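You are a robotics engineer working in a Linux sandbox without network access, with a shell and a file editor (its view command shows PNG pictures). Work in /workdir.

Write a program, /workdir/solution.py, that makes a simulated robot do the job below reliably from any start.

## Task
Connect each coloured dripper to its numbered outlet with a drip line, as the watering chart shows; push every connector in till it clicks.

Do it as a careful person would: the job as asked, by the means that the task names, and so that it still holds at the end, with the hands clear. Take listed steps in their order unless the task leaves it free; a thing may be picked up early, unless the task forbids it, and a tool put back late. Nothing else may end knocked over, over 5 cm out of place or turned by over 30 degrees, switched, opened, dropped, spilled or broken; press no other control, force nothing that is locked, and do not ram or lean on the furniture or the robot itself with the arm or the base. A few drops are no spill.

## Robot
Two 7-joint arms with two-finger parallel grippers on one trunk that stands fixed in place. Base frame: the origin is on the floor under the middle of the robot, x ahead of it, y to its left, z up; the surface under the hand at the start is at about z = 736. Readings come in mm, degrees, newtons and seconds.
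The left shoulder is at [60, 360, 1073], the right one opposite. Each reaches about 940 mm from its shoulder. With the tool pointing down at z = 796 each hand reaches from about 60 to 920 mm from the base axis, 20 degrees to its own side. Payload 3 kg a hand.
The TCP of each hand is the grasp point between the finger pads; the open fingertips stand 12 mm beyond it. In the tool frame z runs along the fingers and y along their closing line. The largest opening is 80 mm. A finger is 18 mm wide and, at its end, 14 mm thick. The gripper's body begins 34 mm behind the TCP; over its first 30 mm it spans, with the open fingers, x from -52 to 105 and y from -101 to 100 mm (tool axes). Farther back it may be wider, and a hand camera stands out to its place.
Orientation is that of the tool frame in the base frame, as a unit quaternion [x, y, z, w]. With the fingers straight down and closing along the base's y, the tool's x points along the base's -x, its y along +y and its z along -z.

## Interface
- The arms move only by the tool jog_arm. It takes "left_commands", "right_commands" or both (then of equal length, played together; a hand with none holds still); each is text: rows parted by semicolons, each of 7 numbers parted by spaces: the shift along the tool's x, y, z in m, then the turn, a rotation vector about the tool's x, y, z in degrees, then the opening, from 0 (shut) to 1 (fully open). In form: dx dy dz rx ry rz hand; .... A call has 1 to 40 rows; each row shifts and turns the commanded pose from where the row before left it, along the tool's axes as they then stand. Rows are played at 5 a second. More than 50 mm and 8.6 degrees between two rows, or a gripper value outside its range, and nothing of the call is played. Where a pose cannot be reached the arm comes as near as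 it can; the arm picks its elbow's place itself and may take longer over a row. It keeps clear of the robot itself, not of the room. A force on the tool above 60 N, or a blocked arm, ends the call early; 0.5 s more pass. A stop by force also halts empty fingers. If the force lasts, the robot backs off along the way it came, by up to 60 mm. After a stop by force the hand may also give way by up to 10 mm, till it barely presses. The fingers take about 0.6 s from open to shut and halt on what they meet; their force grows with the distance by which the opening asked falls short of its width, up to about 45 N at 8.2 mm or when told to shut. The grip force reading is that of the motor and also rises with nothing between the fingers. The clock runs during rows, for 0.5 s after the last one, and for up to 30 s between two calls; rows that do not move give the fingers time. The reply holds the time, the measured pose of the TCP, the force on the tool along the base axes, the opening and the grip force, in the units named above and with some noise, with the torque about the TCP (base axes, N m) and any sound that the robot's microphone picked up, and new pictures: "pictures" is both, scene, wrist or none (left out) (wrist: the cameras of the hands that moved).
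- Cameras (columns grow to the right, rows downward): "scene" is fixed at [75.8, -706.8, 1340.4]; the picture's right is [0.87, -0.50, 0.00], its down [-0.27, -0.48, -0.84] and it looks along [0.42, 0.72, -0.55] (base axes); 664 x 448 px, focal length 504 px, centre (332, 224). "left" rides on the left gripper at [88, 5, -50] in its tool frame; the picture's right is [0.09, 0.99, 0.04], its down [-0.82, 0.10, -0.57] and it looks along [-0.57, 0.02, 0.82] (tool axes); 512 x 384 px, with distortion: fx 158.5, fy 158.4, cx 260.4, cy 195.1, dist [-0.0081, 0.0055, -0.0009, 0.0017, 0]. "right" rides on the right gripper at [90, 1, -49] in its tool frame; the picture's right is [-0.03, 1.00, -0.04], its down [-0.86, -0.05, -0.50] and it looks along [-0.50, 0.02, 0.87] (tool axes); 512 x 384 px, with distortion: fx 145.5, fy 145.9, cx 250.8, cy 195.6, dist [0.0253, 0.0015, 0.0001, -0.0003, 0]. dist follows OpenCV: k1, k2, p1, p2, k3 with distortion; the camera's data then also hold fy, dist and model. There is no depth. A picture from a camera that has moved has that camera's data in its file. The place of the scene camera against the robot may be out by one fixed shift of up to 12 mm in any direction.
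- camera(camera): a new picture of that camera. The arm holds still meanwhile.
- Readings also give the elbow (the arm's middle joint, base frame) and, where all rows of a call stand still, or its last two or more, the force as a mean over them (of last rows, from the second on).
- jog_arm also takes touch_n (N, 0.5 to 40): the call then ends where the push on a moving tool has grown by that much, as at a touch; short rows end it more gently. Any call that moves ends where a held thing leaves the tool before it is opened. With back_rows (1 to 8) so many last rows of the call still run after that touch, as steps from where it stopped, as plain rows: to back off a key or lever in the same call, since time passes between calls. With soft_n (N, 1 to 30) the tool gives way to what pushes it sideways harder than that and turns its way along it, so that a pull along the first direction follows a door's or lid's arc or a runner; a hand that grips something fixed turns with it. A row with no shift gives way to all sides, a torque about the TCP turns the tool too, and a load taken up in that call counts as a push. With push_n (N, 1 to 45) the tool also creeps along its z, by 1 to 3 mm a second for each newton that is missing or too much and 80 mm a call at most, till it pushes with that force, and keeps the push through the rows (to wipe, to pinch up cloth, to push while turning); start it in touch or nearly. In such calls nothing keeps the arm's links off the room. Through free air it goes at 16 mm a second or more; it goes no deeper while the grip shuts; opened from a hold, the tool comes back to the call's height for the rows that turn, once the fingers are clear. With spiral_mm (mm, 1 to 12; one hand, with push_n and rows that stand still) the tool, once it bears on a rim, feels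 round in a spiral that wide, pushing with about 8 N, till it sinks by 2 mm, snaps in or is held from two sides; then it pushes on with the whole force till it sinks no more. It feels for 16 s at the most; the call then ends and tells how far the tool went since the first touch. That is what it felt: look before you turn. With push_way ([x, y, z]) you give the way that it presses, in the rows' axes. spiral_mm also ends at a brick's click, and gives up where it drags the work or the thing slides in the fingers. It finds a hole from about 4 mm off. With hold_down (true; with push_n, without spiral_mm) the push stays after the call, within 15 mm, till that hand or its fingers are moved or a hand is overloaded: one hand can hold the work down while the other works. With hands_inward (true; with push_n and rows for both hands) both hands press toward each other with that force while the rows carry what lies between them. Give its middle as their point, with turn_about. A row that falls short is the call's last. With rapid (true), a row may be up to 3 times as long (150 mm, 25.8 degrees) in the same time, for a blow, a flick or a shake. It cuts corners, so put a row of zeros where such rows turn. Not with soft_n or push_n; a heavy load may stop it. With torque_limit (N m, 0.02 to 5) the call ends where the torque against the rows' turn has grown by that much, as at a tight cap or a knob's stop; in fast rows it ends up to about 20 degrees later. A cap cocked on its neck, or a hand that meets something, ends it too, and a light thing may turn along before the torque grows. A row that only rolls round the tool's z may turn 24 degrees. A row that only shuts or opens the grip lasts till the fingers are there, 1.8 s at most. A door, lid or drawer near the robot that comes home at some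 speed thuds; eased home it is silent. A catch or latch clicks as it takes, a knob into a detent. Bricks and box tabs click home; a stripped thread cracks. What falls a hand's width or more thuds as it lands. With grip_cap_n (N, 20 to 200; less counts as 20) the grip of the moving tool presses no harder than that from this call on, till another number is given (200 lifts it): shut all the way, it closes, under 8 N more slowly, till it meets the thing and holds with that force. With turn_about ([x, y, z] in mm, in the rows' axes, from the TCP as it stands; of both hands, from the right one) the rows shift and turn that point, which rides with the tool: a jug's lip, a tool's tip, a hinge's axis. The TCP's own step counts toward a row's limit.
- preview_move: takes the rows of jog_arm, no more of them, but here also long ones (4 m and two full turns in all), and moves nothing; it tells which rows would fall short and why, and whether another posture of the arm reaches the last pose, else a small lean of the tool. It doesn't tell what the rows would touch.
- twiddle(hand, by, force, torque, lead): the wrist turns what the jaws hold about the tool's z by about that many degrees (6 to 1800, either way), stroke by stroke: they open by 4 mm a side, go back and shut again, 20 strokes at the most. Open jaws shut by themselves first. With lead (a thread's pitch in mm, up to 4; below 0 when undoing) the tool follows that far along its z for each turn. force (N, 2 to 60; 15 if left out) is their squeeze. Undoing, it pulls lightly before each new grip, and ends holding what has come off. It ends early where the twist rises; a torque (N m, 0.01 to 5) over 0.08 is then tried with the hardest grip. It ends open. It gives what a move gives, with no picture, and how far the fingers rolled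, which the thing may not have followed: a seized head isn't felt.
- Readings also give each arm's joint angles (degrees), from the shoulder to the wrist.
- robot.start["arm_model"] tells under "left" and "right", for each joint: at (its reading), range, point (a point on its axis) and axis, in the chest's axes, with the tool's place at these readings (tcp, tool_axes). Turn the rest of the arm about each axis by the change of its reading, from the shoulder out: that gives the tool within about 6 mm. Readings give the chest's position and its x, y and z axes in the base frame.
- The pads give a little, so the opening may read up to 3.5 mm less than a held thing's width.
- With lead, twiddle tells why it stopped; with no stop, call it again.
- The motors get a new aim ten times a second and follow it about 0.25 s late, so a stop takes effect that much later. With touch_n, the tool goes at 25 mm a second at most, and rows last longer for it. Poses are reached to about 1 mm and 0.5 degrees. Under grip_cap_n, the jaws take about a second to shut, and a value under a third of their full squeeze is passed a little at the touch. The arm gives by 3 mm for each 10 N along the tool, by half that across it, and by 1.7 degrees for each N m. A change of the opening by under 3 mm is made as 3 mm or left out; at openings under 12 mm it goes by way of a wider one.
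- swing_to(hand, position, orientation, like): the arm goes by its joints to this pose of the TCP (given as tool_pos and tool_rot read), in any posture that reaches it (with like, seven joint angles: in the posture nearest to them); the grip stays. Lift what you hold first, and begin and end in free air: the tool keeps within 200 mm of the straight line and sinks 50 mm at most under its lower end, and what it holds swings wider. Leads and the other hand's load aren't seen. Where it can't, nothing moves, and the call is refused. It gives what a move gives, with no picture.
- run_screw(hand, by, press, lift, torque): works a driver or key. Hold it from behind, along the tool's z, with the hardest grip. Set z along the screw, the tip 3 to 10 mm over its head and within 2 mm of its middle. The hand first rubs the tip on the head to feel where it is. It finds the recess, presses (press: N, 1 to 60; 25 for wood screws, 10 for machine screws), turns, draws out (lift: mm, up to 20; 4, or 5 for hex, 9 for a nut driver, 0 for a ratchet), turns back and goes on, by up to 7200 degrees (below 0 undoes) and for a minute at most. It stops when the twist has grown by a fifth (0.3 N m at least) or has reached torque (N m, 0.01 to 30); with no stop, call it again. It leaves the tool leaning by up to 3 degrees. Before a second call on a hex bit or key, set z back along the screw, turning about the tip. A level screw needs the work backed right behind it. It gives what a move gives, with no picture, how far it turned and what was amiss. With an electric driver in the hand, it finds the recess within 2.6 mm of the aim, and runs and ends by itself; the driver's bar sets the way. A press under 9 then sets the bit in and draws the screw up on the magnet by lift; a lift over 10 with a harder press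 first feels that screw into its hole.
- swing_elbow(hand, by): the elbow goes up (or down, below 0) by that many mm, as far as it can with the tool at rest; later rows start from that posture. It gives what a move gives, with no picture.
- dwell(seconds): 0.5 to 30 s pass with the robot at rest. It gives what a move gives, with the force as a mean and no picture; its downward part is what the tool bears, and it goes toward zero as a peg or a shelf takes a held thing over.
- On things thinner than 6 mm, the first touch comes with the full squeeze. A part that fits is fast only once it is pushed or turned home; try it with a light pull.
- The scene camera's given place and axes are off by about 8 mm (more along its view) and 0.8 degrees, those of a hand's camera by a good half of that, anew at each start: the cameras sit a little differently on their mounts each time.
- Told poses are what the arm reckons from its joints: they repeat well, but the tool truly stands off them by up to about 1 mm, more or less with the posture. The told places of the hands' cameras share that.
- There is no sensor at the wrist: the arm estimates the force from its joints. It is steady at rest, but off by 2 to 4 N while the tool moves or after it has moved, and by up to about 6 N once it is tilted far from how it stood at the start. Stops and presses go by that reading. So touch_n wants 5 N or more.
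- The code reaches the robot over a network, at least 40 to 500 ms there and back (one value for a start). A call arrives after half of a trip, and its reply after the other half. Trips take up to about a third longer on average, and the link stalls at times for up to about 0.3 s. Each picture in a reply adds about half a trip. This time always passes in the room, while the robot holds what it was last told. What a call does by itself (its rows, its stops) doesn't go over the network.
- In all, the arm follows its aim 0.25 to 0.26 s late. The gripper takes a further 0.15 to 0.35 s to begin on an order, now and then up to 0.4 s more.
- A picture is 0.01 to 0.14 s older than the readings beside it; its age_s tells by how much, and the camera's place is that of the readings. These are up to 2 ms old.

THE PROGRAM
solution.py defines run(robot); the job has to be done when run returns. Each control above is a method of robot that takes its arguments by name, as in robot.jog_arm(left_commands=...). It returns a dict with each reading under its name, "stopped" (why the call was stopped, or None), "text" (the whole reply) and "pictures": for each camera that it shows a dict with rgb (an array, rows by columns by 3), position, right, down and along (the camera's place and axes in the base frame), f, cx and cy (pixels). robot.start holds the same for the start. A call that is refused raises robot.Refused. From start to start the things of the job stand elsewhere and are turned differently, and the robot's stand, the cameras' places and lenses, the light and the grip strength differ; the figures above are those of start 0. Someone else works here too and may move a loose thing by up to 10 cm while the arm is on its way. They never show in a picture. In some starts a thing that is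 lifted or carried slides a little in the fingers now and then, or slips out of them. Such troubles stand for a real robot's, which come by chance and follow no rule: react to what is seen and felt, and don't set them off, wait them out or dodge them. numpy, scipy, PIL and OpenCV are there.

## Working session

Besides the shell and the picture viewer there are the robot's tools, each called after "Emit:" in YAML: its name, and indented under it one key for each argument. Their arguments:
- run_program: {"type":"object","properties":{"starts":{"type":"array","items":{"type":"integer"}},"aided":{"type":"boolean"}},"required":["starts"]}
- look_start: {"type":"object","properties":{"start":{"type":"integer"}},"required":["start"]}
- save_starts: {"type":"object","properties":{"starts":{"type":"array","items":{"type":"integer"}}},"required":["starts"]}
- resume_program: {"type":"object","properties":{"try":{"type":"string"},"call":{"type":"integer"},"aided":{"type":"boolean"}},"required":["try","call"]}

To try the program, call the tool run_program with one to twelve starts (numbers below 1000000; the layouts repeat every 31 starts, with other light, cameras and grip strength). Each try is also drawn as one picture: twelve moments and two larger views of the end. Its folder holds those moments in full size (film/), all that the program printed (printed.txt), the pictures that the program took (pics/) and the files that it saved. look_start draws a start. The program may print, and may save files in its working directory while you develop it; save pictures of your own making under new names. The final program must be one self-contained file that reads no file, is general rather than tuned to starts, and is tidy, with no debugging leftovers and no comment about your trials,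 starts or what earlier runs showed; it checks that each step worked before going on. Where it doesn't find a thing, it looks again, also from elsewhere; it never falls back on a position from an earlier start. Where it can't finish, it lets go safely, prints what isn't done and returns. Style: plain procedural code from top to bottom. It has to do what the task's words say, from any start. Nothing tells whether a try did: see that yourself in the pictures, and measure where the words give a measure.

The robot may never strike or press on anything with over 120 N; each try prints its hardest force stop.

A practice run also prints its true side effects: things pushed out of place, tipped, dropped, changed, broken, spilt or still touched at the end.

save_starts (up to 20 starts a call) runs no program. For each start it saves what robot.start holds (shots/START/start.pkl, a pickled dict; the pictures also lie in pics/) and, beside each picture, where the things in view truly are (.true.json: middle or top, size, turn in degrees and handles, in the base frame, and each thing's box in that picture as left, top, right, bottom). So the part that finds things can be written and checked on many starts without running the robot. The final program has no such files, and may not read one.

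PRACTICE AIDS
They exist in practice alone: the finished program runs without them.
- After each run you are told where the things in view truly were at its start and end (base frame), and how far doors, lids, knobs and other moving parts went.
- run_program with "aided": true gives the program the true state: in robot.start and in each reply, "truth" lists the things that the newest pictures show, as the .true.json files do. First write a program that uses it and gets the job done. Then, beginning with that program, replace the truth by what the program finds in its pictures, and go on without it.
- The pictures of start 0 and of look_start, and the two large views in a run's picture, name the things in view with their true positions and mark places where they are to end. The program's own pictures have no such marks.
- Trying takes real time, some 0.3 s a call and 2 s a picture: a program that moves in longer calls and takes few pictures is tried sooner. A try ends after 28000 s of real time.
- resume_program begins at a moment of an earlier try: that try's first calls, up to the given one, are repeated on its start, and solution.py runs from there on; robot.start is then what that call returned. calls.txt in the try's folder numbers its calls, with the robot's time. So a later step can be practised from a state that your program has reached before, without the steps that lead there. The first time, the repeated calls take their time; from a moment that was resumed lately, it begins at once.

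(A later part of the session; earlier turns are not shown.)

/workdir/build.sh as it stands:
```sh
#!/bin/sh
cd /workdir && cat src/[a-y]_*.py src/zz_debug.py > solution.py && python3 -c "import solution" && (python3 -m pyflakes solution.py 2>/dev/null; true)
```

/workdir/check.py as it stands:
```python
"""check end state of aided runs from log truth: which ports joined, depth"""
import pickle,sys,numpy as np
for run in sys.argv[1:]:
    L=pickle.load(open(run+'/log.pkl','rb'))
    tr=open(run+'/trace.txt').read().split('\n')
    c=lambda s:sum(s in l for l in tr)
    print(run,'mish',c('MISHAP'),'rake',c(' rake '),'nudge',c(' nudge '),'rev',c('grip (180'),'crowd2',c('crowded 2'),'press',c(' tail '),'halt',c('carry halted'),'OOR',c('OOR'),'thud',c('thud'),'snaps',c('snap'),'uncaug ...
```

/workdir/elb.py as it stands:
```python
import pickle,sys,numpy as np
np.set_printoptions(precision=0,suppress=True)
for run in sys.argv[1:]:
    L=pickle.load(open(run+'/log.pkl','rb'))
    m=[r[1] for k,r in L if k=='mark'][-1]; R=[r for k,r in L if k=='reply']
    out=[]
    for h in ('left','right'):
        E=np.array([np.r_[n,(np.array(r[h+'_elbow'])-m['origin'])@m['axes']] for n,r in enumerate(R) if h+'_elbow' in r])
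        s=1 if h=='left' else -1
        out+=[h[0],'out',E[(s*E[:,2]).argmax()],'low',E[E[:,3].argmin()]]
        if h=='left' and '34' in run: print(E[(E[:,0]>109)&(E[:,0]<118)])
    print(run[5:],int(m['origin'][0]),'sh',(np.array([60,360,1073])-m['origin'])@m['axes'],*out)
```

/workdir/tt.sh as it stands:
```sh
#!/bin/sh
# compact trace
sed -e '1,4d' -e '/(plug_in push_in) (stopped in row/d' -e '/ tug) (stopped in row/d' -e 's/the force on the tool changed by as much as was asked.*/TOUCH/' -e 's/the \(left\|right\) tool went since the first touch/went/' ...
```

View /workdir/runs/031_start63/film.png

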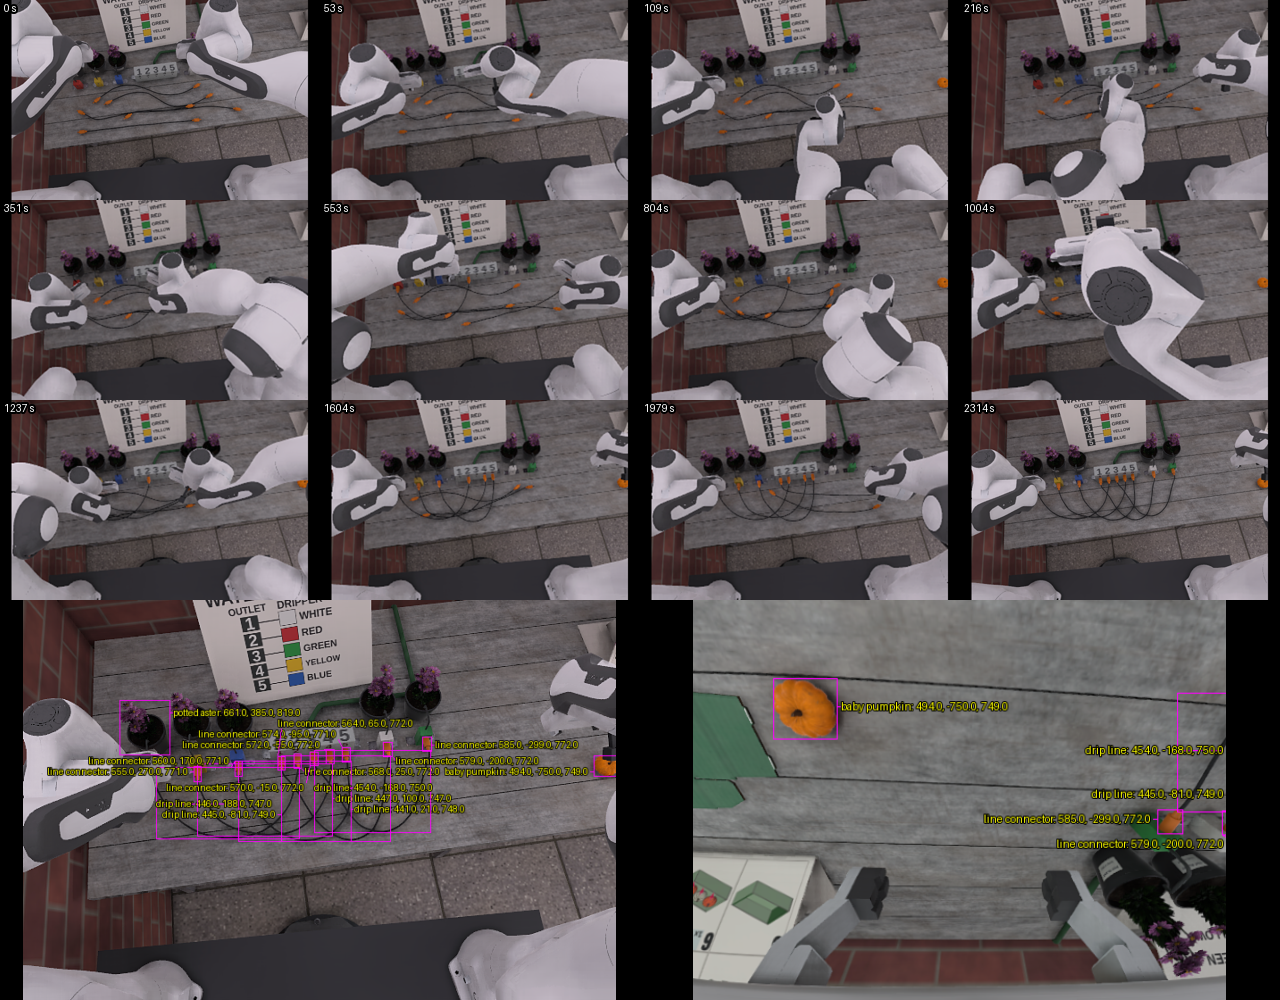

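```bash
cd /workdir && cat > final.py <<'EOF'
"""build the tidy program: sources without trace/mark statements"""
import ast,glob,sys,re
s=''.join(open(f).read() for f in sorted(glob.glob('/workdir/src/[a-y]_*.py')))
L=s.split('\n'); drop=set()
for n in ast.walk(ast.parse(s)):
    if isinstance(n,ast.Expr) and isinstance(n.value,ast.Call) and getattr(n.value.func,'id','') in ('trace','mark'):
        drop|=set(range(n.lineno-1,n.end_lineno))
s='\n'.join(l for k,l in enumerate(L) if k not in drop).rstrip('\n')+'\n'
T=ast.parse(s)
open(sys.argv[1] if len(sys.argv)>1 else '/workdir/solution.py','w').write(s)
used={n.id for n in ast.walk(T) if isinstance(n,ast.Name) and isinstance(n.ctx,ast.Load)}
for n in T.body:
    names=[n.name] if isinstance(n,(ast.FunctionDef,ast.ClassDef)) else [t.id for t in getattr(n,'targets',[])]
    for x in names:
        if x not in used and x!='run': print('unused',x)
for f in ast.walk(T):
    if isinstance(f,ast.FunctionDef):
        ld={n.id for n in ast.walk(f) if isinstance(n,ast.Name) and isinstance(n.ctx,ast.Load)}
        st={n.id for n in ast.walk(f) if isinstance(n,ast.Name) and isinstance(n.ctx,ast.Store)}|{a.arg for a in f.args.args}
        if st-ld-{'_'}: print('unused in',f.name,st-ld-{'_'})
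print(len(s.split('\n')),'lines; long:',[k+1 for k,l in enumerate(s.split('\n')) if len(l)>120],re.findall(r'trace|truth|true_|mark\(|open\(',s))
EOF
python3 final.py /tmp/fin.py; ./build.sh; ./tt.sh runs/031_start63 170 | sed -n '/^#346 /,/^#391 .*MISHAP/p'
```

```text
unused force
unused in rake {'room'}
unused in look_closely {'hand'}
unused in seen_in_hand {'back'}
1639 lines; long: [] []
#346 t819.6 spot [-117. 17.6 4. ] room 36.00 worth 66.00
#360 t883.1 laid right [ 1. 14. -11. 142. 34. 11. -4.]
#364 t889.7 survey left ([-164 -142 8 -86 90] [-113 23 8 106 90])
#364 t889.7 ranked ((-425 None False 23))
#364 t889.7 rake left [-112.9 23. 8. ] 106.49 at -88.03 -13.76 room 9.00
#367 t900.3 down [0.1 0.6 0.6] [-0.6 0.8 2.2]
#374 t913.6 survey left ([-155 15 8 107 92] [-164 -143 8 -87 91])
#374 t913.6 ranked ((-517 (180 0) False 14))
#381 t927.6 survey left ([-64 316 7 103 90] [-155 15 8 107 93] [-122 382 7 57 90] [-139 306 8 78 91])
#388 t942.8 grasp left [-154.5 14.4 7.9 107.9 -0.2 93. ] crowded 2 grip (180 0) (TRUE [0.5 1.3 0.9])
#391 t950.3 .. (take grasp) (stopped in row 10 (left hand): TOUCH
#391 t950.3 down [ 0.4 -0.8 2.2] [0. 2.2 3.5] [ 25. 34. 17. 128. -26. 21. -5.]
#391 t950.3 MISHAP yellow the fingers did not get down beside the connector
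```

Emit:
run_program:
  starts: [113,96,97,127,143,151,79,103]
  aided: false

```text
start 113: the program ran to its end; ended at 1737 s after 768 calls; force stops 0; side effects: none; picture: runs/032_start113/film.png
truly, at the start (base frame, mm): drip line middle [285.0, 43.0, 739.0]; line connector middle [286.0, 308.0, 744.0], turned 21.0 degrees; line connector middle [282.0, -221.0, 744.0], turned -155.0 degrees; drip line middle [443.0, -210.0, 761.0]; line connector middle [589.0, -91.0, 797.0], turned 64.0 degrees; line connector middle [406.0, -456.0, 744.0], turned -5.0 degrees; drip line middle [444.0, 112.0, 739.0]; line connector middle [397.0, 378.0, 744.0], turned 8.0 degrees; line connector middle [472.0, -155.0, 744.0], turned 178.0 degrees; drip line middle [405.0, -116.0, 740.0]; line connector middle [345.0, 145.0, 744.0], turned 10.0 degrees; line connector middle [473.0, -377.0, 744.0], turned -165.0 degrees; drip line middle [461.0, 52.0, 741.0]; line connector middle [473.0, 320.0, 744.0], turned -1.0 degrees; line connector middle [387.0, -200.0, 745.0], turned 152.0 degrees; potted aster middle [602.0, 219.0, 824.0], turned -79.0 degrees
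truly, at the end (base frame, mm): drip line middle [356.0, -18.0, 752.0]; line connector middle [484.0, 117.0, 776.0], turned -89.0 degrees; line connector middle [486.0, -148.0, 776.0], turned -91.0 degrees; drip line middle [372.0, 140.0, 751.0]; line connector middle [485.0, -28.0, 776.0], turned 91.0 degrees; drip line middle [365.0, 52.0, 752.0]; line connector middle [482.0, 217.0, 776.0], turned -88.0 degrees; line connector middle [486.0, -108.0, 776.0], turned -95.0 degrees; drip line middle [361.0, -215.0, 755.0]; line connector middle [488.0, -353.0, 777.0], turned 118.0 degrees; line connector middle [485.0, -68.0, 776.0], turned -88.0 degrees; drip line middle [358.0, -131.0, 752.0]; line connector middle [487.0, -253.0, 776.0], turned 91.0 degrees; line connector middle [483.0, 12.0, 776.0], turned 91.0 degrees; potted aster middle [604.0, 324.0, 823.0], turned -132.0 degrees; baby pumpkin middle [380.0, -799.0, 756.0], turned -89.0 degrees
All five drippers are connected.

start 96: the program ran to its end; ended at 1773 s after 741 calls; force stops 0; side effects: none; picture: runs/032_start96/film.png
truly, at the start (base frame, mm): drip line middle [260.0, 57.0, 741.0]; line connector middle [296.0, 311.0, 746.0], turned -34.0 degrees; line connector middle [283.0, -210.0, 746.0], turned -176.0 degrees; drip line middle [370.0, -65.0, 741.0]; line connector middle [287.0, 173.0, 746.0], turned 39.0 degrees; line connector middle [330.0, -322.0, 746.0], turned 165.0 degrees; drip line middle [450.0, 183.0, 742.0]; line connector middle [393.0, 436.0, 746.0], turned -132.0 degrees; line connector middle [481.0, -83.0, 746.0], turned -4.0 degrees; drip line middle [439.0, -26.0, 742.0]; line connector middle [447.0, 244.0, 747.0], turned -159.0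 degrees; line connector middle [436.0, -297.0, 746.0], turned -1.0 degrees; drip line middle [423.0, 72.0, 741.0]; line connector middle [428.0, 342.0, 747.0], turned -74.0 degrees; line connector middle [423.0, -199.0, 746.0], turned 177.0 degrees; potted aster middle [594.0, 254.0, 826.0], turned -155.0 degrees
truly, at the end (base frame, mm): drip line middle [381.0, 168.0, 753.0]; line connector middle [489.0, 352.0, 778.0], turned -87.0 degrees; line connector middle [497.0, 7.0, 778.0], turned -95.0 degrees; drip line middle [377.0, 82.0, 754.0]; line connector middle [491.0, 252.0, 778.0], turned -87.0 degrees; line connector middle [499.0, -73.0, 778.0], turned 99.0 degrees; drip line middle [370.0, 14.0, 753.0]; line connector middle [494.0, 152.0, 778.0], turned 87.0 degrees; line connector middle [500.0, -113.0, 778.0], turned 93.0 degrees; drip line middle [371.0, -91.0, 755.0]; line connector middle [503.0, -218.0, 778.0], turned 92.0 degrees; line connector middle [496.0, 47.0, 778.0], turned 92.0 degrees; drip line middle [376.0, -183.0, 756.0]; line connector middle [505.0, -318.0, 779.0], turned 107.0 degrees; line connector middle [498.0, -33.0, 778.0], turned -89.0 degrees; potted aster middle [600.0, 363.0, 825.0], turned -64.0 degrees
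All five drippers are connected.

start 97: the program ran to its end; ended at 1721 s after 692 calls; force stops 0; side effects: none; picture: runs/032_start97/film.png
truly, at the start (base frame, mm): drip line middle [297.0, 129.0, 747.0]; line connector middle [257.0, 391.0, 751.0], turned -174.0 degrees; line connector middle [430.0, -86.0, 752.0], turned 40.0 degrees; drip line middle [313.0, 17.0, 746.0]; line connector middle [307.0, 287.0, 751.0], turned -1.0 degrees; line connector middle [298.0, -252.0, 751.0], turned 178.0 degrees; drip line middle [470.0, 159.0, 746.0]; line connector middle [410.0, 413.0, 751.0], turned 34.0 degrees; line connector middle [481.0, -107.0, 751.0], turned -161.0 degrees; drip line middle [446.0, -42.0, 746.0]; line connector middle [448.0, 228.0, 751.0], turned 0.0 degrees; line connector middle [438.0, -313.0, 751.0], turned 178.0 degrees; drip line middle [380.0, -2.0, 747.0]; line connector middle [383.0, 250.0, 751.0], turned -41.0 degrees; line connector middle [502.0, -231.0, 752.0], turned -122.0 degrees; potted aster middle [600.0, 284.0, 831.0], turned -95.0 degrees
truly, at the end (base frame, mm): drip line middle [381.0, 91.0, 760.0]; line connector middle [483.0, 274.0, 783.0], turned -84.0 degrees; line connector middle [512.0, -49.0, 783.0], turned -89.0 degrees; drip line middle [382.0, 178.0, 759.0]; line connector middle [475.0, 374.0, 783.0], turned -83.0 degrees; line connector middle [505.0, 30.0, 783.0], turned -90.0 degrees; drip line middle [376.0, 26.0, 759.0]; line connector middle [492.0, 175.0, 783.0], turned -84.0 degrees; line connector middle [515.0, -89.0, 783.0], turned -88.0 degrees; drip line middle [396.0, -165.0, 761.0]; line connector middle [534.0, -293.0, 783.0], turned 95.0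 degrees; line connector middle [508.0, -10.0, 783.0], turned -87.0 degrees; drip line middle [386.0, -77.0, 760.0]; line connector middle [525.0, -194.0, 783.0], turned -84.0 degrees; line connector middle [501.0, 70.0, 783.0], turned -87.0 degrees; potted aster middle [596.0, 392.0, 830.0], turned -102.0 degrees
All five drippers are connected.

start 127: the program ran to its end; ended at 1686 s after 717 calls; force stops 0; side effects: none; picture: runs/032_start127/film.png
truly, at the start (base frame, mm): drip line middle [259.0, 56.0, 741.0]; line connector middle [297.0, 308.0, 746.0], turned -37.0 degrees; line connector middle [283.0, -210.0, 746.0], turned -177.0 degrees; drip line middle [370.0, -65.0, 741.0]; line connector middle [288.0, 172.0, 746.0], turned 38.0 degrees; line connector middle [330.0, -322.0, 746.0], turned 166.0 degrees; drip line middle [450.0, 184.0, 742.0]; line connector middle [392.0, 437.0, 746.0], turned -131.0 degrees; line connector middle [481.0, -82.0, 746.0], turned -5.0 degrees; drip line middle [439.0, -26.0, 742.0]; line connector middle [447.0, 244.0, 747.0], turned -157.0 degrees; line connector middle [435.0, -297.0, 746.0], turned 0.0 degrees; drip line middle [423.0, 71.0, 741.0]; line connector middle [428.0, 342.0, 747.0], turned -156.0 degrees; line connector middle [424.0, -199.0, 746.0], turned 1.0 degrees; potted aster middle [622.0, -208.0, 840.0], turned -131.0 degrees
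truly, at the end (base frame, mm): drip line middle [380.0, 173.0, 753.0]; line connector middle [489.0, 352.0, 778.0], turned -88.0 degrees; line connector middle [497.0, 7.0, 778.0], turned -91.0 degrees; drip line middle [380.0, 76.0, 753.0]; line connector middle [492.0, 252.0, 778.0], turned -87.0 degrees; line connector middle [499.0, -73.0, 778.0], turned 113.0 degrees; drip line middle [378.0, -175.0, 756.0]; line connector middle [505.0, -318.0, 778.0], turned 90.0 degrees; line connector middle [498.0, -33.0, 778.0], turned 92.0 degrees; drip line middle [371.0, -91.0, 755.0]; line connector middle [501.0, -218.0, 778.0], turned -86.0 degrees; line connector middle [496.0, 47.0, 778.0], turned -91.0 degrees; drip line middle [369.0, 16.0, 754.0]; line connector middle [494.0, 152.0, 778.0], turned -88.0 degrees; line connector middle [500.0, -113.0, 778.0], turned -89.0 degrees; potted aster middle [600.0, 363.0, 825.0], turned -64.0 degrees
white: a connector is out of reach
All five drippers are connected.

start 143: the program ran to its end; ended at 1672 s after 608 calls; force stops 0; side effects: none; picture: runs/032_start143/film.png
truly, at the start (base frame, mm): drip line middle [301.0, 141.0, 737.0]; line connector middle [290.0, 392.0, 742.0], turned -31.0 degrees; line connector middle [372.0, -116.0, 742.0], turned -171.0 degrees; drip line middle [388.0, 1.0, 737.0]; line connector middle [343.0, 268.0, 742.0], turned 10.0 degrees; line connector middle [426.0, -266.0, 742.0], turned -172.0 degrees; drip line middle [393.0, 218.0, 737.0]; line connector middle [301.0, 451.0, 742.0], turned 58.0 degrees; line connector middle [423.0, -47.0, 742.0], turned -170.0 degrees; drip line middle [434.0, 43.0, 737.0]; line connector middle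 [417.0, 311.0, 742.0], turned -170.0 degrees; line connector middle [432.0, -227.0, 742.0], turned 3.0 degrees; drip line middle [482.0, 127.0, 737.0]; line connector middle [480.0, 394.0, 742.0], turned 24.0 degrees; line connector middle [513.0, -135.0, 742.0], turned -157.0 degrees; potted aster middle [690.0, -68.0, 836.0], turned -103.0 degrees
truly, at the end (base frame, mm): drip line middle [397.0, 273.0, 750.0]; line connector middle [474.0, 469.0, 774.0], turned -78.0 degrees; line connector middle [541.0, 131.0, 774.0], turned -80.0 degrees; drip line middle [408.0, 186.0, 751.0]; line connector middle [493.0, 371.0, 774.0], turned -78.0 degrees; line connector middle [556.0, 52.0, 774.0], turned -80.0 degrees; drip line middle [413.0, 114.0, 751.0]; line connector middle [512.0, 273.0, 774.0], turned -78.0 degrees; line connector middle [564.0, 13.0, 774.0], turned -80.0 degrees; drip line middle [435.0, 10.0, 750.0]; line connector middle [584.0, -90.0, 774.0], turned 96.0 degrees; line connector middle [532.0, 170.0, 774.0], turned -85.0 degrees; drip line middle [453.0, -78.0, 753.0]; line connector middle [604.0, -188.0, 774.0], turned -79.0 degrees; line connector middle [548.0, 91.0, 774.0], turned -79.0 degrees; potted aster middle [572.0, 492.0, 821.0], turned -44.0 degrees
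All five drippers are connected.

start 151: the program ran to its end; ended at 1637 s after 681 calls; force stops 0; side effects: none; picture: runs/032_start151/film.png
truly, at the start (base frame, mm): drip line middle [377.0, 46.0, 735.0]; line connector middle [406.0, 312.0, 739.0], turned 165.0 degrees; line connector middle [426.0, -212.0, 739.0], turned 12.0 degrees; drip line middle [379.0, -98.0, 734.0]; line connector middle [433.0, 155.0, 739.0], turned -179.0 degrees; line connector middle [269.0, -331.0, 739.0], turned -4.0 degrees; drip line middle [454.0, -14.0, 734.0]; line connector middle [455.0, 234.0, 739.0], turned 36.0 degrees; line connector middle [393.0, -268.0, 739.0], turned -169.0 degrees; drip line middle [448.0, -116.0, 734.0]; line connector middle [541.0, 133.0, 739.0], turned -16.0 degrees; line connector middle [433.0, -374.0, 740.0], turned 161.0 degrees; drip line middle [512.0, -30.0, 734.0]; line connector middle [580.0, 228.0, 739.0], turned 165.0 degrees; line connector middle [504.0, -294.0, 739.0], turned 1.0 degrees; potted aster middle [639.0, -324.0, 833.0], turned -96.0 degrees
truly, at the end (base frame, mm): drip line middle [439.0, -70.0, 748.0]; line connector middle [584.0, 51.0, 771.0], turned -97.0 degrees; line connector middle [550.0, -211.0, 771.0], turned -98.0 degrees; drip line middle [428.0, -166.0, 748.0]; line connector middle [536.0, -316.0, 771.0], turned 82.0 degrees; line connector middle [570.0, -52.0, 771.0], turned 97.0 degrees; drip line middle [459.0, 4.0, 747.0]; line connector middle [598.0, 150.0, 771.0], turned -96.0 degrees; line connector middle [554.0, -172.0, 771.0], turned -100.0 degrees; drip line middle [476.0, 89.0, 745.0]; line connector middle [610.0, 250.0, 771.0], turned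 -96.0 degrees; line connector middle [565.0, -92.0, 771.0], turned -101.0 degrees; drip line middle [416.0, -262.0, 748.0]; line connector middle [523.0, -415.0, 771.0], turned 84.0 degrees; line connector middle [560.0, -132.0, 771.0], turned 108.0 degrees; baby pumpkin middle [352.0, -841.0, 751.0], turned -98.0 degrees
red: a connector is out of reach
All five drippers are connected.

start 79: the program ran to its end; ended at 1780 s after 664 calls; force stops 0; side effects: none; picture: runs/032_start79/film.png
truly, at the start (base frame, mm): drip line middle [355.0, 68.0, 749.0]; line connector middle [474.0, 295.0, 755.0], turned -59.0 degrees; line connector middle [334.0, -195.0, 755.0], turned -161.0 degrees; drip line middle [445.0, -90.0, 749.0]; line connector middle [451.0, 173.0, 755.0], turned -11.0 degrees; line connector middle [356.0, -334.0, 755.0], turned 145.0 degrees; drip line middle [561.0, -41.0, 750.0]; line connector middle [526.0, 220.0, 755.0], turned -152.0 degrees; line connector middle [536.0, -308.0, 755.0], turned -7.0 degrees; drip line middle [551.0, -116.0, 751.0]; line connector middle [540.0, 136.0, 755.0], turned 19.0 degrees; line connector middle [420.0, -330.0, 755.0], turned 130.0 degrees; drip line middle [561.0, 55.0, 749.0]; line connector middle [622.0, 318.0, 755.0], turned -12.0 degrees; line connector middle [494.0, -207.0, 755.0], turned 166.0 degrees; potted aster middle [673.0, -256.0, 849.0], turned -64.0 degrees
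truly, at the end (base frame, mm): drip line middle [459.0, -10.0, 763.0]; line connector middle [602.0, 114.0, 786.0], turned -95.0 degrees; line connector middle [573.0, -150.0, 787.0], turned -97.0 degrees; drip line middle [492.0, 149.0, 762.0]; line connector middle [587.0, -31.0, 787.0], turned -100.0 degrees; drip line middle [441.0, -201.0, 765.0]; line connector middle [551.0, -354.0, 787.0], turned 84.0 degrees; line connector middle [582.0, -70.0, 787.0], turned -100.0 degrees; drip line middle [449.0, -111.0, 766.0]; line connector middle [561.0, -254.0, 787.0], turned -96.0 degrees; line connector middle [591.0, 10.0, 786.0], turned -96.0 degrees; drip line middle [478.0, 56.0, 763.0]; line connector middle [613.0, 213.0, 786.0], turned -95.0 degrees; line connector middle [578.0, -110.0, 787.0], turned -98.0 degrees; potted aster middle [738.0, 311.0, 834.0], turned -86.0 degrees; baby pumpkin middle [389.0, -783.0, 765.0], turned -96.0 degrees
yellow: a connector is out of reach
white: a connector is out of reach
All five drippers are connected.

start 103: the program ran to its end; ended at 1445 s after 646 calls; force stops 0; side effects: none; picture: runs/032_start103/film.png
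truly, at the start (base frame, mm): drip line middle [347.0, 194.0, 752.0]; line connector middle [284.0, 457.0, 757.0], turned 16.0 degrees; line connector middle [414.0, -67.0, 757.0], turned -157.0 degrees; drip line middle [421.0, 101.0, 752.0]; line connector middle [372.0, 367.0, 757.0], turned 5.0 degrees; line connector middle [469.0, -165.0, 757.0], turned -170.0 degrees; drip line middle [436.0, 280.0, 753.0]; line connector middle [498.0, 535.0, 758.0], turned -4.0 degrees; line connector middle [472.0, 30.0, 758.0], turned -118.0 degrees; drip line middle [564.0, 131.0, 752.0]; line connector middle [534.0, 396.0, 757.0], turned 7.0 degrees; line connector middle [543.0, -120.0, 758.0], turned 168.0 degrees; drip line middle [528.0, 242.0, 752.0]; line connector middle [523.0, 512.0, 757.0], turned -2.0 degrees; line connector middle [537.0, -29.0, 757.0], turned -178.0 degrees; potted aster middle [641.0, 408.0, 837.0], turned -134.0 degrees
truly, at the end (base frame, mm): drip line middle [481.0, -52.0, 767.0]; line connector middle [626.0, -171.0, 790.0], turned 118.0 degrees; line connector middle [583.0, 110.0, 790.0], turned -81.0 degrees; drip line middle [450.0, 202.0, 766.0]; line connector middle [540.0, 392.0, 789.0], turned -80.0 degrees; line connector middle [589.0, 71.0, 789.0], turned -84.0 degrees; drip line middle [439.0, 307.0, 764.0]; line connector middle [525.0, 491.0, 789.0], turned -78.0 degrees; line connector middle [577.0, 150.0, 789.0], turned -85.0 degrees; drip line middle [465.0, 42.0, 766.0]; line connector middle [611.0, -73.0, 790.0], turned -82.0 degrees; line connector middle [570.0, 189.0, 789.0], turned -86.0 degrees; drip line middle [448.0, 140.0, 766.0]; line connector middle [555.0, 293.0, 789.0], turned -80.0 degrees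; line connector middle [595.0, 31.0, 789.0], turned -84.0 degrees; potted aster middle [640.0, 522.0, 837.0], turned -80.0 degrees
blue: a connector is out of reach
All five drippers are connected.
```

```bash
cd /workdir; python3 check.py runs/032*; python3 elb.py runs/032* | cut -c1-80; grep -l "hardest press\|leant" runs/032*/trace.txt; grep -h "seen in" runs/032*/trace.txt | sed 's/.*\[//; s/\].*//' | sort -n | uniq -c | tr '\n' ';'; echo; ./tt.sh runs/032_start127 170 | grep -B6 "seen in white" | cut -c1-170; for r in 127 151 79 103; do ./tt.sh runs/032_start$r 150 | grep -B3 "MISHAP" | grep -v ranked; done
```

```text
runs/032_start103 mish 1 rake 3 nudge 0 rev 1 crowd2 5 press 0 halt 0 OOR 1 thud 0 snaps 10 uncaught 0  t1444.7 real 1898.18 cpu 52.65 pics 181
runs/032_start113 mish 0 rake 4 nudge 0 rev 3 crowd2 2 press 3 halt 0 OOR 3 thud 1 snaps 10 uncaught 0  t1737.2 real 2225.72 cpu 56.25 pics 204
runs/032_start127 mish 1 rake 8 nudge 0 rev 4 crowd2 2 press 0 halt 0 OOR 3 thud 0 snaps 10 uncaught 0  t1686.2 real 2275.79 cpu 59.06 pics 227
runs/032_start143 mish 0 rake 2 nudge 0 rev 2 crowd2 2 press 0 halt 0 OOR 1 thud 0 snaps 10 uncaught 0  t1671.8 real 2030.48 cpu 46.81 pics 179
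runs/032_start151 mish 1 rake 3 nudge 0 rev 2 crowd2 0 press 5 halt 0 OOR 1 thud 0 snaps 10 uncaught 0  t1636.5 real 2142.35 cpu 51.43 pics 194
runs/032_start79 mish 2 rake 3 nudge 0 rev 1 crowd2 3 press 5 halt 0 OOR 2 thud 0 snaps 10 uncaught 0  t1779.3 real 2086.37 cpu 55.02 pics 193
runs/032_start96 mish 0 rake 5 nudge 0 rev 3 crowd2 2 press 0 halt 0 OOR 0 thud 0 snaps 10 uncaught 0  t1772.8 real 2306.83 cpu 61.95 pics 201
runs/032_start97 mish 0 rake 5 nudge 2 rev 1 crowd2 4 press 2 halt 0 OOR 5 thud 0 snaps 10 uncaught 0  t1720.9 real 2191.58 cpu 63.24 pics 207
032_start103 593 sh [-491.  325.  323.] l out [ 159. -323.  449.  574.] low [ 38
032_start113 496 sh [-432.  431.  337.] l out [ 374. -433.  506.  655.] low [  1
032_start127 509 sh [-442.  400.  334.] l out [ 419. -466.  508.  641.] low [ 22
032_start143 560 sh [-438.  360.  338.] l out [ 213. -456.  481.  641.] low [ 18
032_start151 571 sh [-572.  423.  342.] l out [ 237. -369.  430.  598.] low [ 13
032_start79 593 sh [-577.  370.  326.] l out [   6. -433.  374.  619.] low [ 396
032_start96 510 sh [-441.  405.  334.] l out [ 539. -465.  515.  640.] low [  13
032_start97 519 sh [-426.  406.  329.] l out [ 415. -469.  538.  625.] low [  97
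     10 -3.;      1 -2.8;      1 -2.5;      2 -2.2;      2 -2.;      3 -1.8;      3 -1.5;      4 -1.2;     13 -1.;     11 -0.8;     23 -0.5;     19 -0.2;     16 0.;     14 0.2;     18 0.5;      7 0.8;      6 1.;      8 1.2;      6 1.5;      5 1.8;      1 2.;      1 3.;      1 3.8;
#531 t1266.5 tilt 0 14.64
#534 t1280.0 .. (insert push) (right hand OOR: row 14 (row 14: joint 3 at its end (1 is at the shoulder); short by 0.0 mm and 0.0 d went: [4.7, 0.1, 0.6])
#534 t1280.0 pushed [ -20.3 -185.4 8.4] [-23.6 -2.4 4.5] 14.40
#535 t1281.0 .. (insert caught_in_hole) (heard: snap)
#536 t1283.0 .. (insert caught_in_hole) (stopped in row 7 (right hand): TOUCH
#536 t1283.0 caught [2.8 0.6 0. ] [-2.4 -3.3 0.7] True
#540 t1290.0 seen in white [0.] 
--
#695 t1653.7 seen in yellow [0.] 
#697 t1656.0 seen in blue [0.2] 
#698 t1657.7 seen in 1 [-0.8] 
#699 t1658.9 seen in 2 [-2.] 
#707 t1668.4 parked left [ 9. -20. -10. 164. -6. 36. 6.]
#708 t1670.8 seen in green [0.2] 
#709 t1672.4 seen in white [0.8] 
#503 t1188.2 survey right ([-193 -221 8 -70 91] [ -80 -56 8 -102 84])
#506 t1194.8 .. (take grasp) (right hand OOR: row 10 (row 10: joint 3, 4, 7 at its end (1 is at the shoulder); short by 7.0 mm and)
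#506 t1194.8 MISHAP white a connector is out of reach
#80 t181.6 survey right ([-160 -156 9 -72 89] [-203 -246 8 -98 88] [-107 -256 9 -70 87] [-128 -104 8 -85 87] [ -92 -170 8 -96 88])
#83 t191.8 .. (take grasp) (right hand OOR: row 11 (row 11: joint 1, 3, 7 at its end (1 is at the shoulder); short by 3.0 mm and)
#83 t191.8 MISHAP red a connector is out of reach
#223 t550.5 survey right ([-204 -249 7 -92 89] [-147 -287 8 -123 90] [-244 -151 7 -65 90] [ -82 -239 8 -104 89])
#226 t560.5 .. (take grasp) (right hand OOR: row 11 (row 11: joint 3, 7 at its end (1 is at the shoulder); short by 6.0 mm and 7.)
#226 t560.5 MISHAP yellow a connector is out of reach
--
#495 t1321.4 survey right ([-217 -262 8 -72 90] [-142 -263 8 -101 91])
#498 t1329.2 .. (take grasp) (right hand OOR: row 10 (row 10: joint 3, 7 at its end (1 is at the shoulder); short by 8.0 mm and 7.)
#498 t1329.2 MISHAP white a connector is out of reach
#339 t720.1 survey left ([-113 186 8 83 89] [-16 289 8 87 83])
#343 t726.9 .. (take grasp) (left hand OOR: row 10 (row 10: joint 1, 7 at its end (1 is at the shoulder); short by 3.0 mm and 3.0)
#343 t726.9 MISHAP blue a connector is out of reach
```

View /workdir/runs/032_start127/film.png

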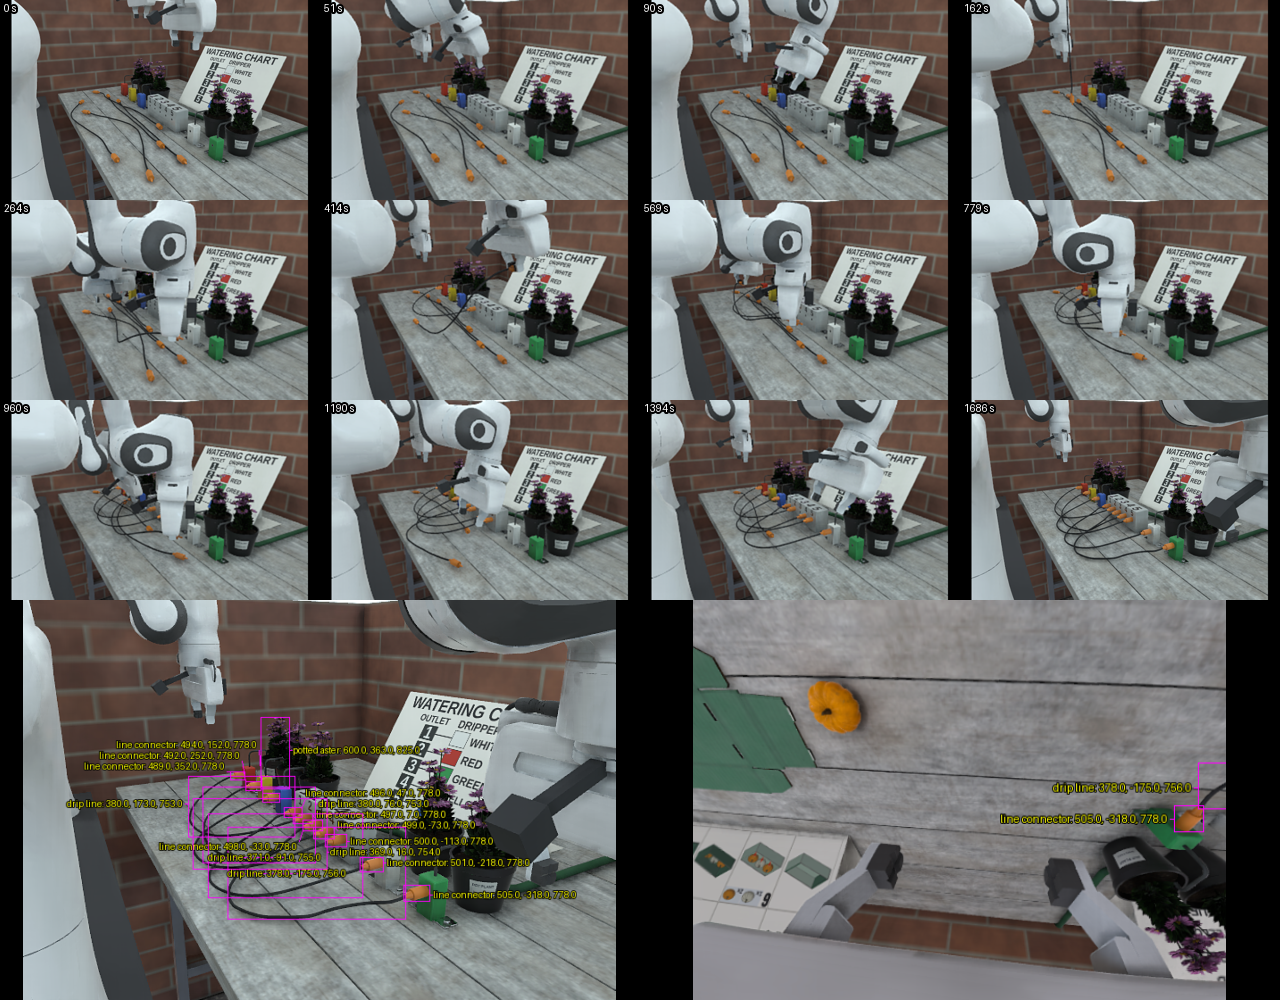

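```bash
cd /workdir && grep "seen in.*\[-3\.\]" runs/032*/trace.txt | sed 's/trace.txt//' | awk '{print $1,$5}' | tr '\n' ';'; echo; echo snaps outside push:; grep "snap" runs/02[1-4]*/trace.txt runs/03[12]*/trace.txt | grep -v "push)" | cut -c1-130; echo depth; for r in runs/02[2-4]* runs/031*; do grep "seen in" $r/trace.txt | tail -10; done | grep TRUE | sed 's/.*TRUE \[ *//' | awk '{printf "%.1f\n", int($1*2+(($1<0)?-0.5:0.5))/2}' | sort -n | uniq -c | tr '\n' ';'; echo; ./tt.sh runs/032_start151 150 | grep "pushed\|snap\|seen in\| tail " | head -40 | cut -c1-110; grep thud runs/032_start113/trace.txt | cut -c1-150
```

```text
runs/032_start103/:#165 red;runs/032_start113/:#203 red;runs/032_start113/:#743 red;runs/032_start127/:#693 red;runs/032_start143/:#100 red;runs/032_start143/:#584 red;runs/032_start151/:#178 red;runs/032_start151/:#657 red;runs/032_start97/:#127 red;runs/032_start97/:#668 red;
snaps outside push:
runs/021_start37/trace.txt:#125 t315.2    .. (make_sure press_home) (heard: snap)
runs/021_start37/trace.txt:#409 t1042.7    .. (press_home set_fingers) (heard: snap)
runs/022_start50/trace.txt:#247 t607.4    .. (press_home set_fingers) (heard: snap)
runs/031_start63/trace.txt:#745 t1894.0    .. (make_sure press_home) (heard: snap stopped in row 8 (right hand): the force on the 
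runs/032_start113/trace.txt:#622 t1392.5    .. (press_home set_fingers) (heard: snap)
runs/032_start127/trace.txt:#535 t1281.0    .. (insert caught_in_hole) (heard: snap)
depth
      3 -2.5;      6 -2.0;      3 -1.5;     14 -1.0;     38 -0.5;     13 -0.0;     28 0.0;     51 0.5;     22 1.0;     11 1.5;      6 2.0;      2 2.5;      1 3.0;
#154 t385.2 pushed [-19.7 385.2 9.2] [-5.2 1.8 3.8] 14.80
#158 t392.8 pushed [-19.3 385.1 9.3] [-46.5 0.1 11.5] 14.80
#164 t401.9 seen in red [-1.8] 
#170 t412.7 tail [-37.2 0.3 1.2] 8.20
#172 t417.2 .. (press_home push) (heard: snap)
#172 t417.2 pushed [-33.6 385.6 -0.5] [-45.2 1.3 0.8] 8.20
#178 t426.2 seen in red [-3.] 
#189 t446.9 .. (insert push) (went: [10.8, -2.4, -1.0] heard: snap stopped in row 14 (right hand): it sank and
#189 t446.9 pushed [-15.2 39.6 6.8] [-3.5 -0.4 -2. ] 14.80
#192 t452.7 seen in 2 [0.] 
#289 t684.3 pushed [-19. 285.2 9.8] [-3.5 2.7 1.3] 14.80
#293 t691.8 pushed [-18.7 285.2 9.8] [-43. 3.8 8. ] 14.80
#299 t700.2 seen in yellow [0.8] 
#305 t711.2 tail [-36.2 0.2 0.4] 8.20
#307 t715.7 .. (press_home push) (heard: snap)
#307 t715.7 pushed [-33.5 285.2 0.3] [-45.4 4.2 3.3] 8.20
#313 t724.2 seen in yellow [-0.2] 
#325 t749.6 .. (insert push) (went: [8.7, -1.7, 1.3] heard: snap stopped in row 14 (right hand): it sank and b
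#325 t749.6 pushed [-17. -40.4 9.4] [-3.8 -1.2 0.8] 14.80
#328 t755.2 seen in 4 [-0.2] 
#428 t1002.2 .. (insert push) (went: [8.7, -1.4, 0.1] heard: snap stopped in row 14 (left hand): it sank and b
#428 t1002.2 pushed [-17.1 185. 8. ] [-5.8 2.1 3.7] 14.80
#431 t1007.9 seen in blue [0.2] 
#443 t1036.0 pushed [-18.3 -80.6 9.7] [-5.9 -1.1 1.6] 14.60
#447 t1043.6 pushed [-18. -80.6 9.6] [-44. -5.1 5.6] 14.60
#450 t1049.9 seen in 5 [0.8] 
#455 t1059.6 tail [-35.8 -0.1 0.9] 7.80
#457 t1064.2 .. (press_home push) (heard: snap)
#457 t1064.2 pushed [-34.2 -80.3 0.2] [-43.9 -2. -2.4] 7.80
#460 t1070.2 seen in 5 [0.5] 
#499 t1197.0 pushed [-18.4 79.6 8.6] [-5. -1.1 0.6] 14.60
#503 t1204.3 .. (insert push) (heard: snap)
#503 t1204.3 pushed [-17.2 80.1 8.4] [-43.2 -10.9 5.1] 14.60
#509 t1221.8 seen in 1 [-0.5] 
#532 t1288.4 pushed [ -17.2 -185.1 9.5] [-3.2 -1.4 0. ] 14.60
#536 t1295.9 pushed [ -16.7 -185.1 9.5] [-44.6 -3.4 8.5] 14.60
#539 t1302.4 seen in white [0.5] 
#544 t1312.7 tail [-35.9 -0. 0. ] 8.20
#546 t1317.2 .. (press_home push) (heard: snap)
#546 t1317.2 pushed [ -34.5 -185.4 0.2] [-45.9 -2.7 -3.9] 8.00
#78 t187.4    .. (lift_clear carry) (heard: thud)
```

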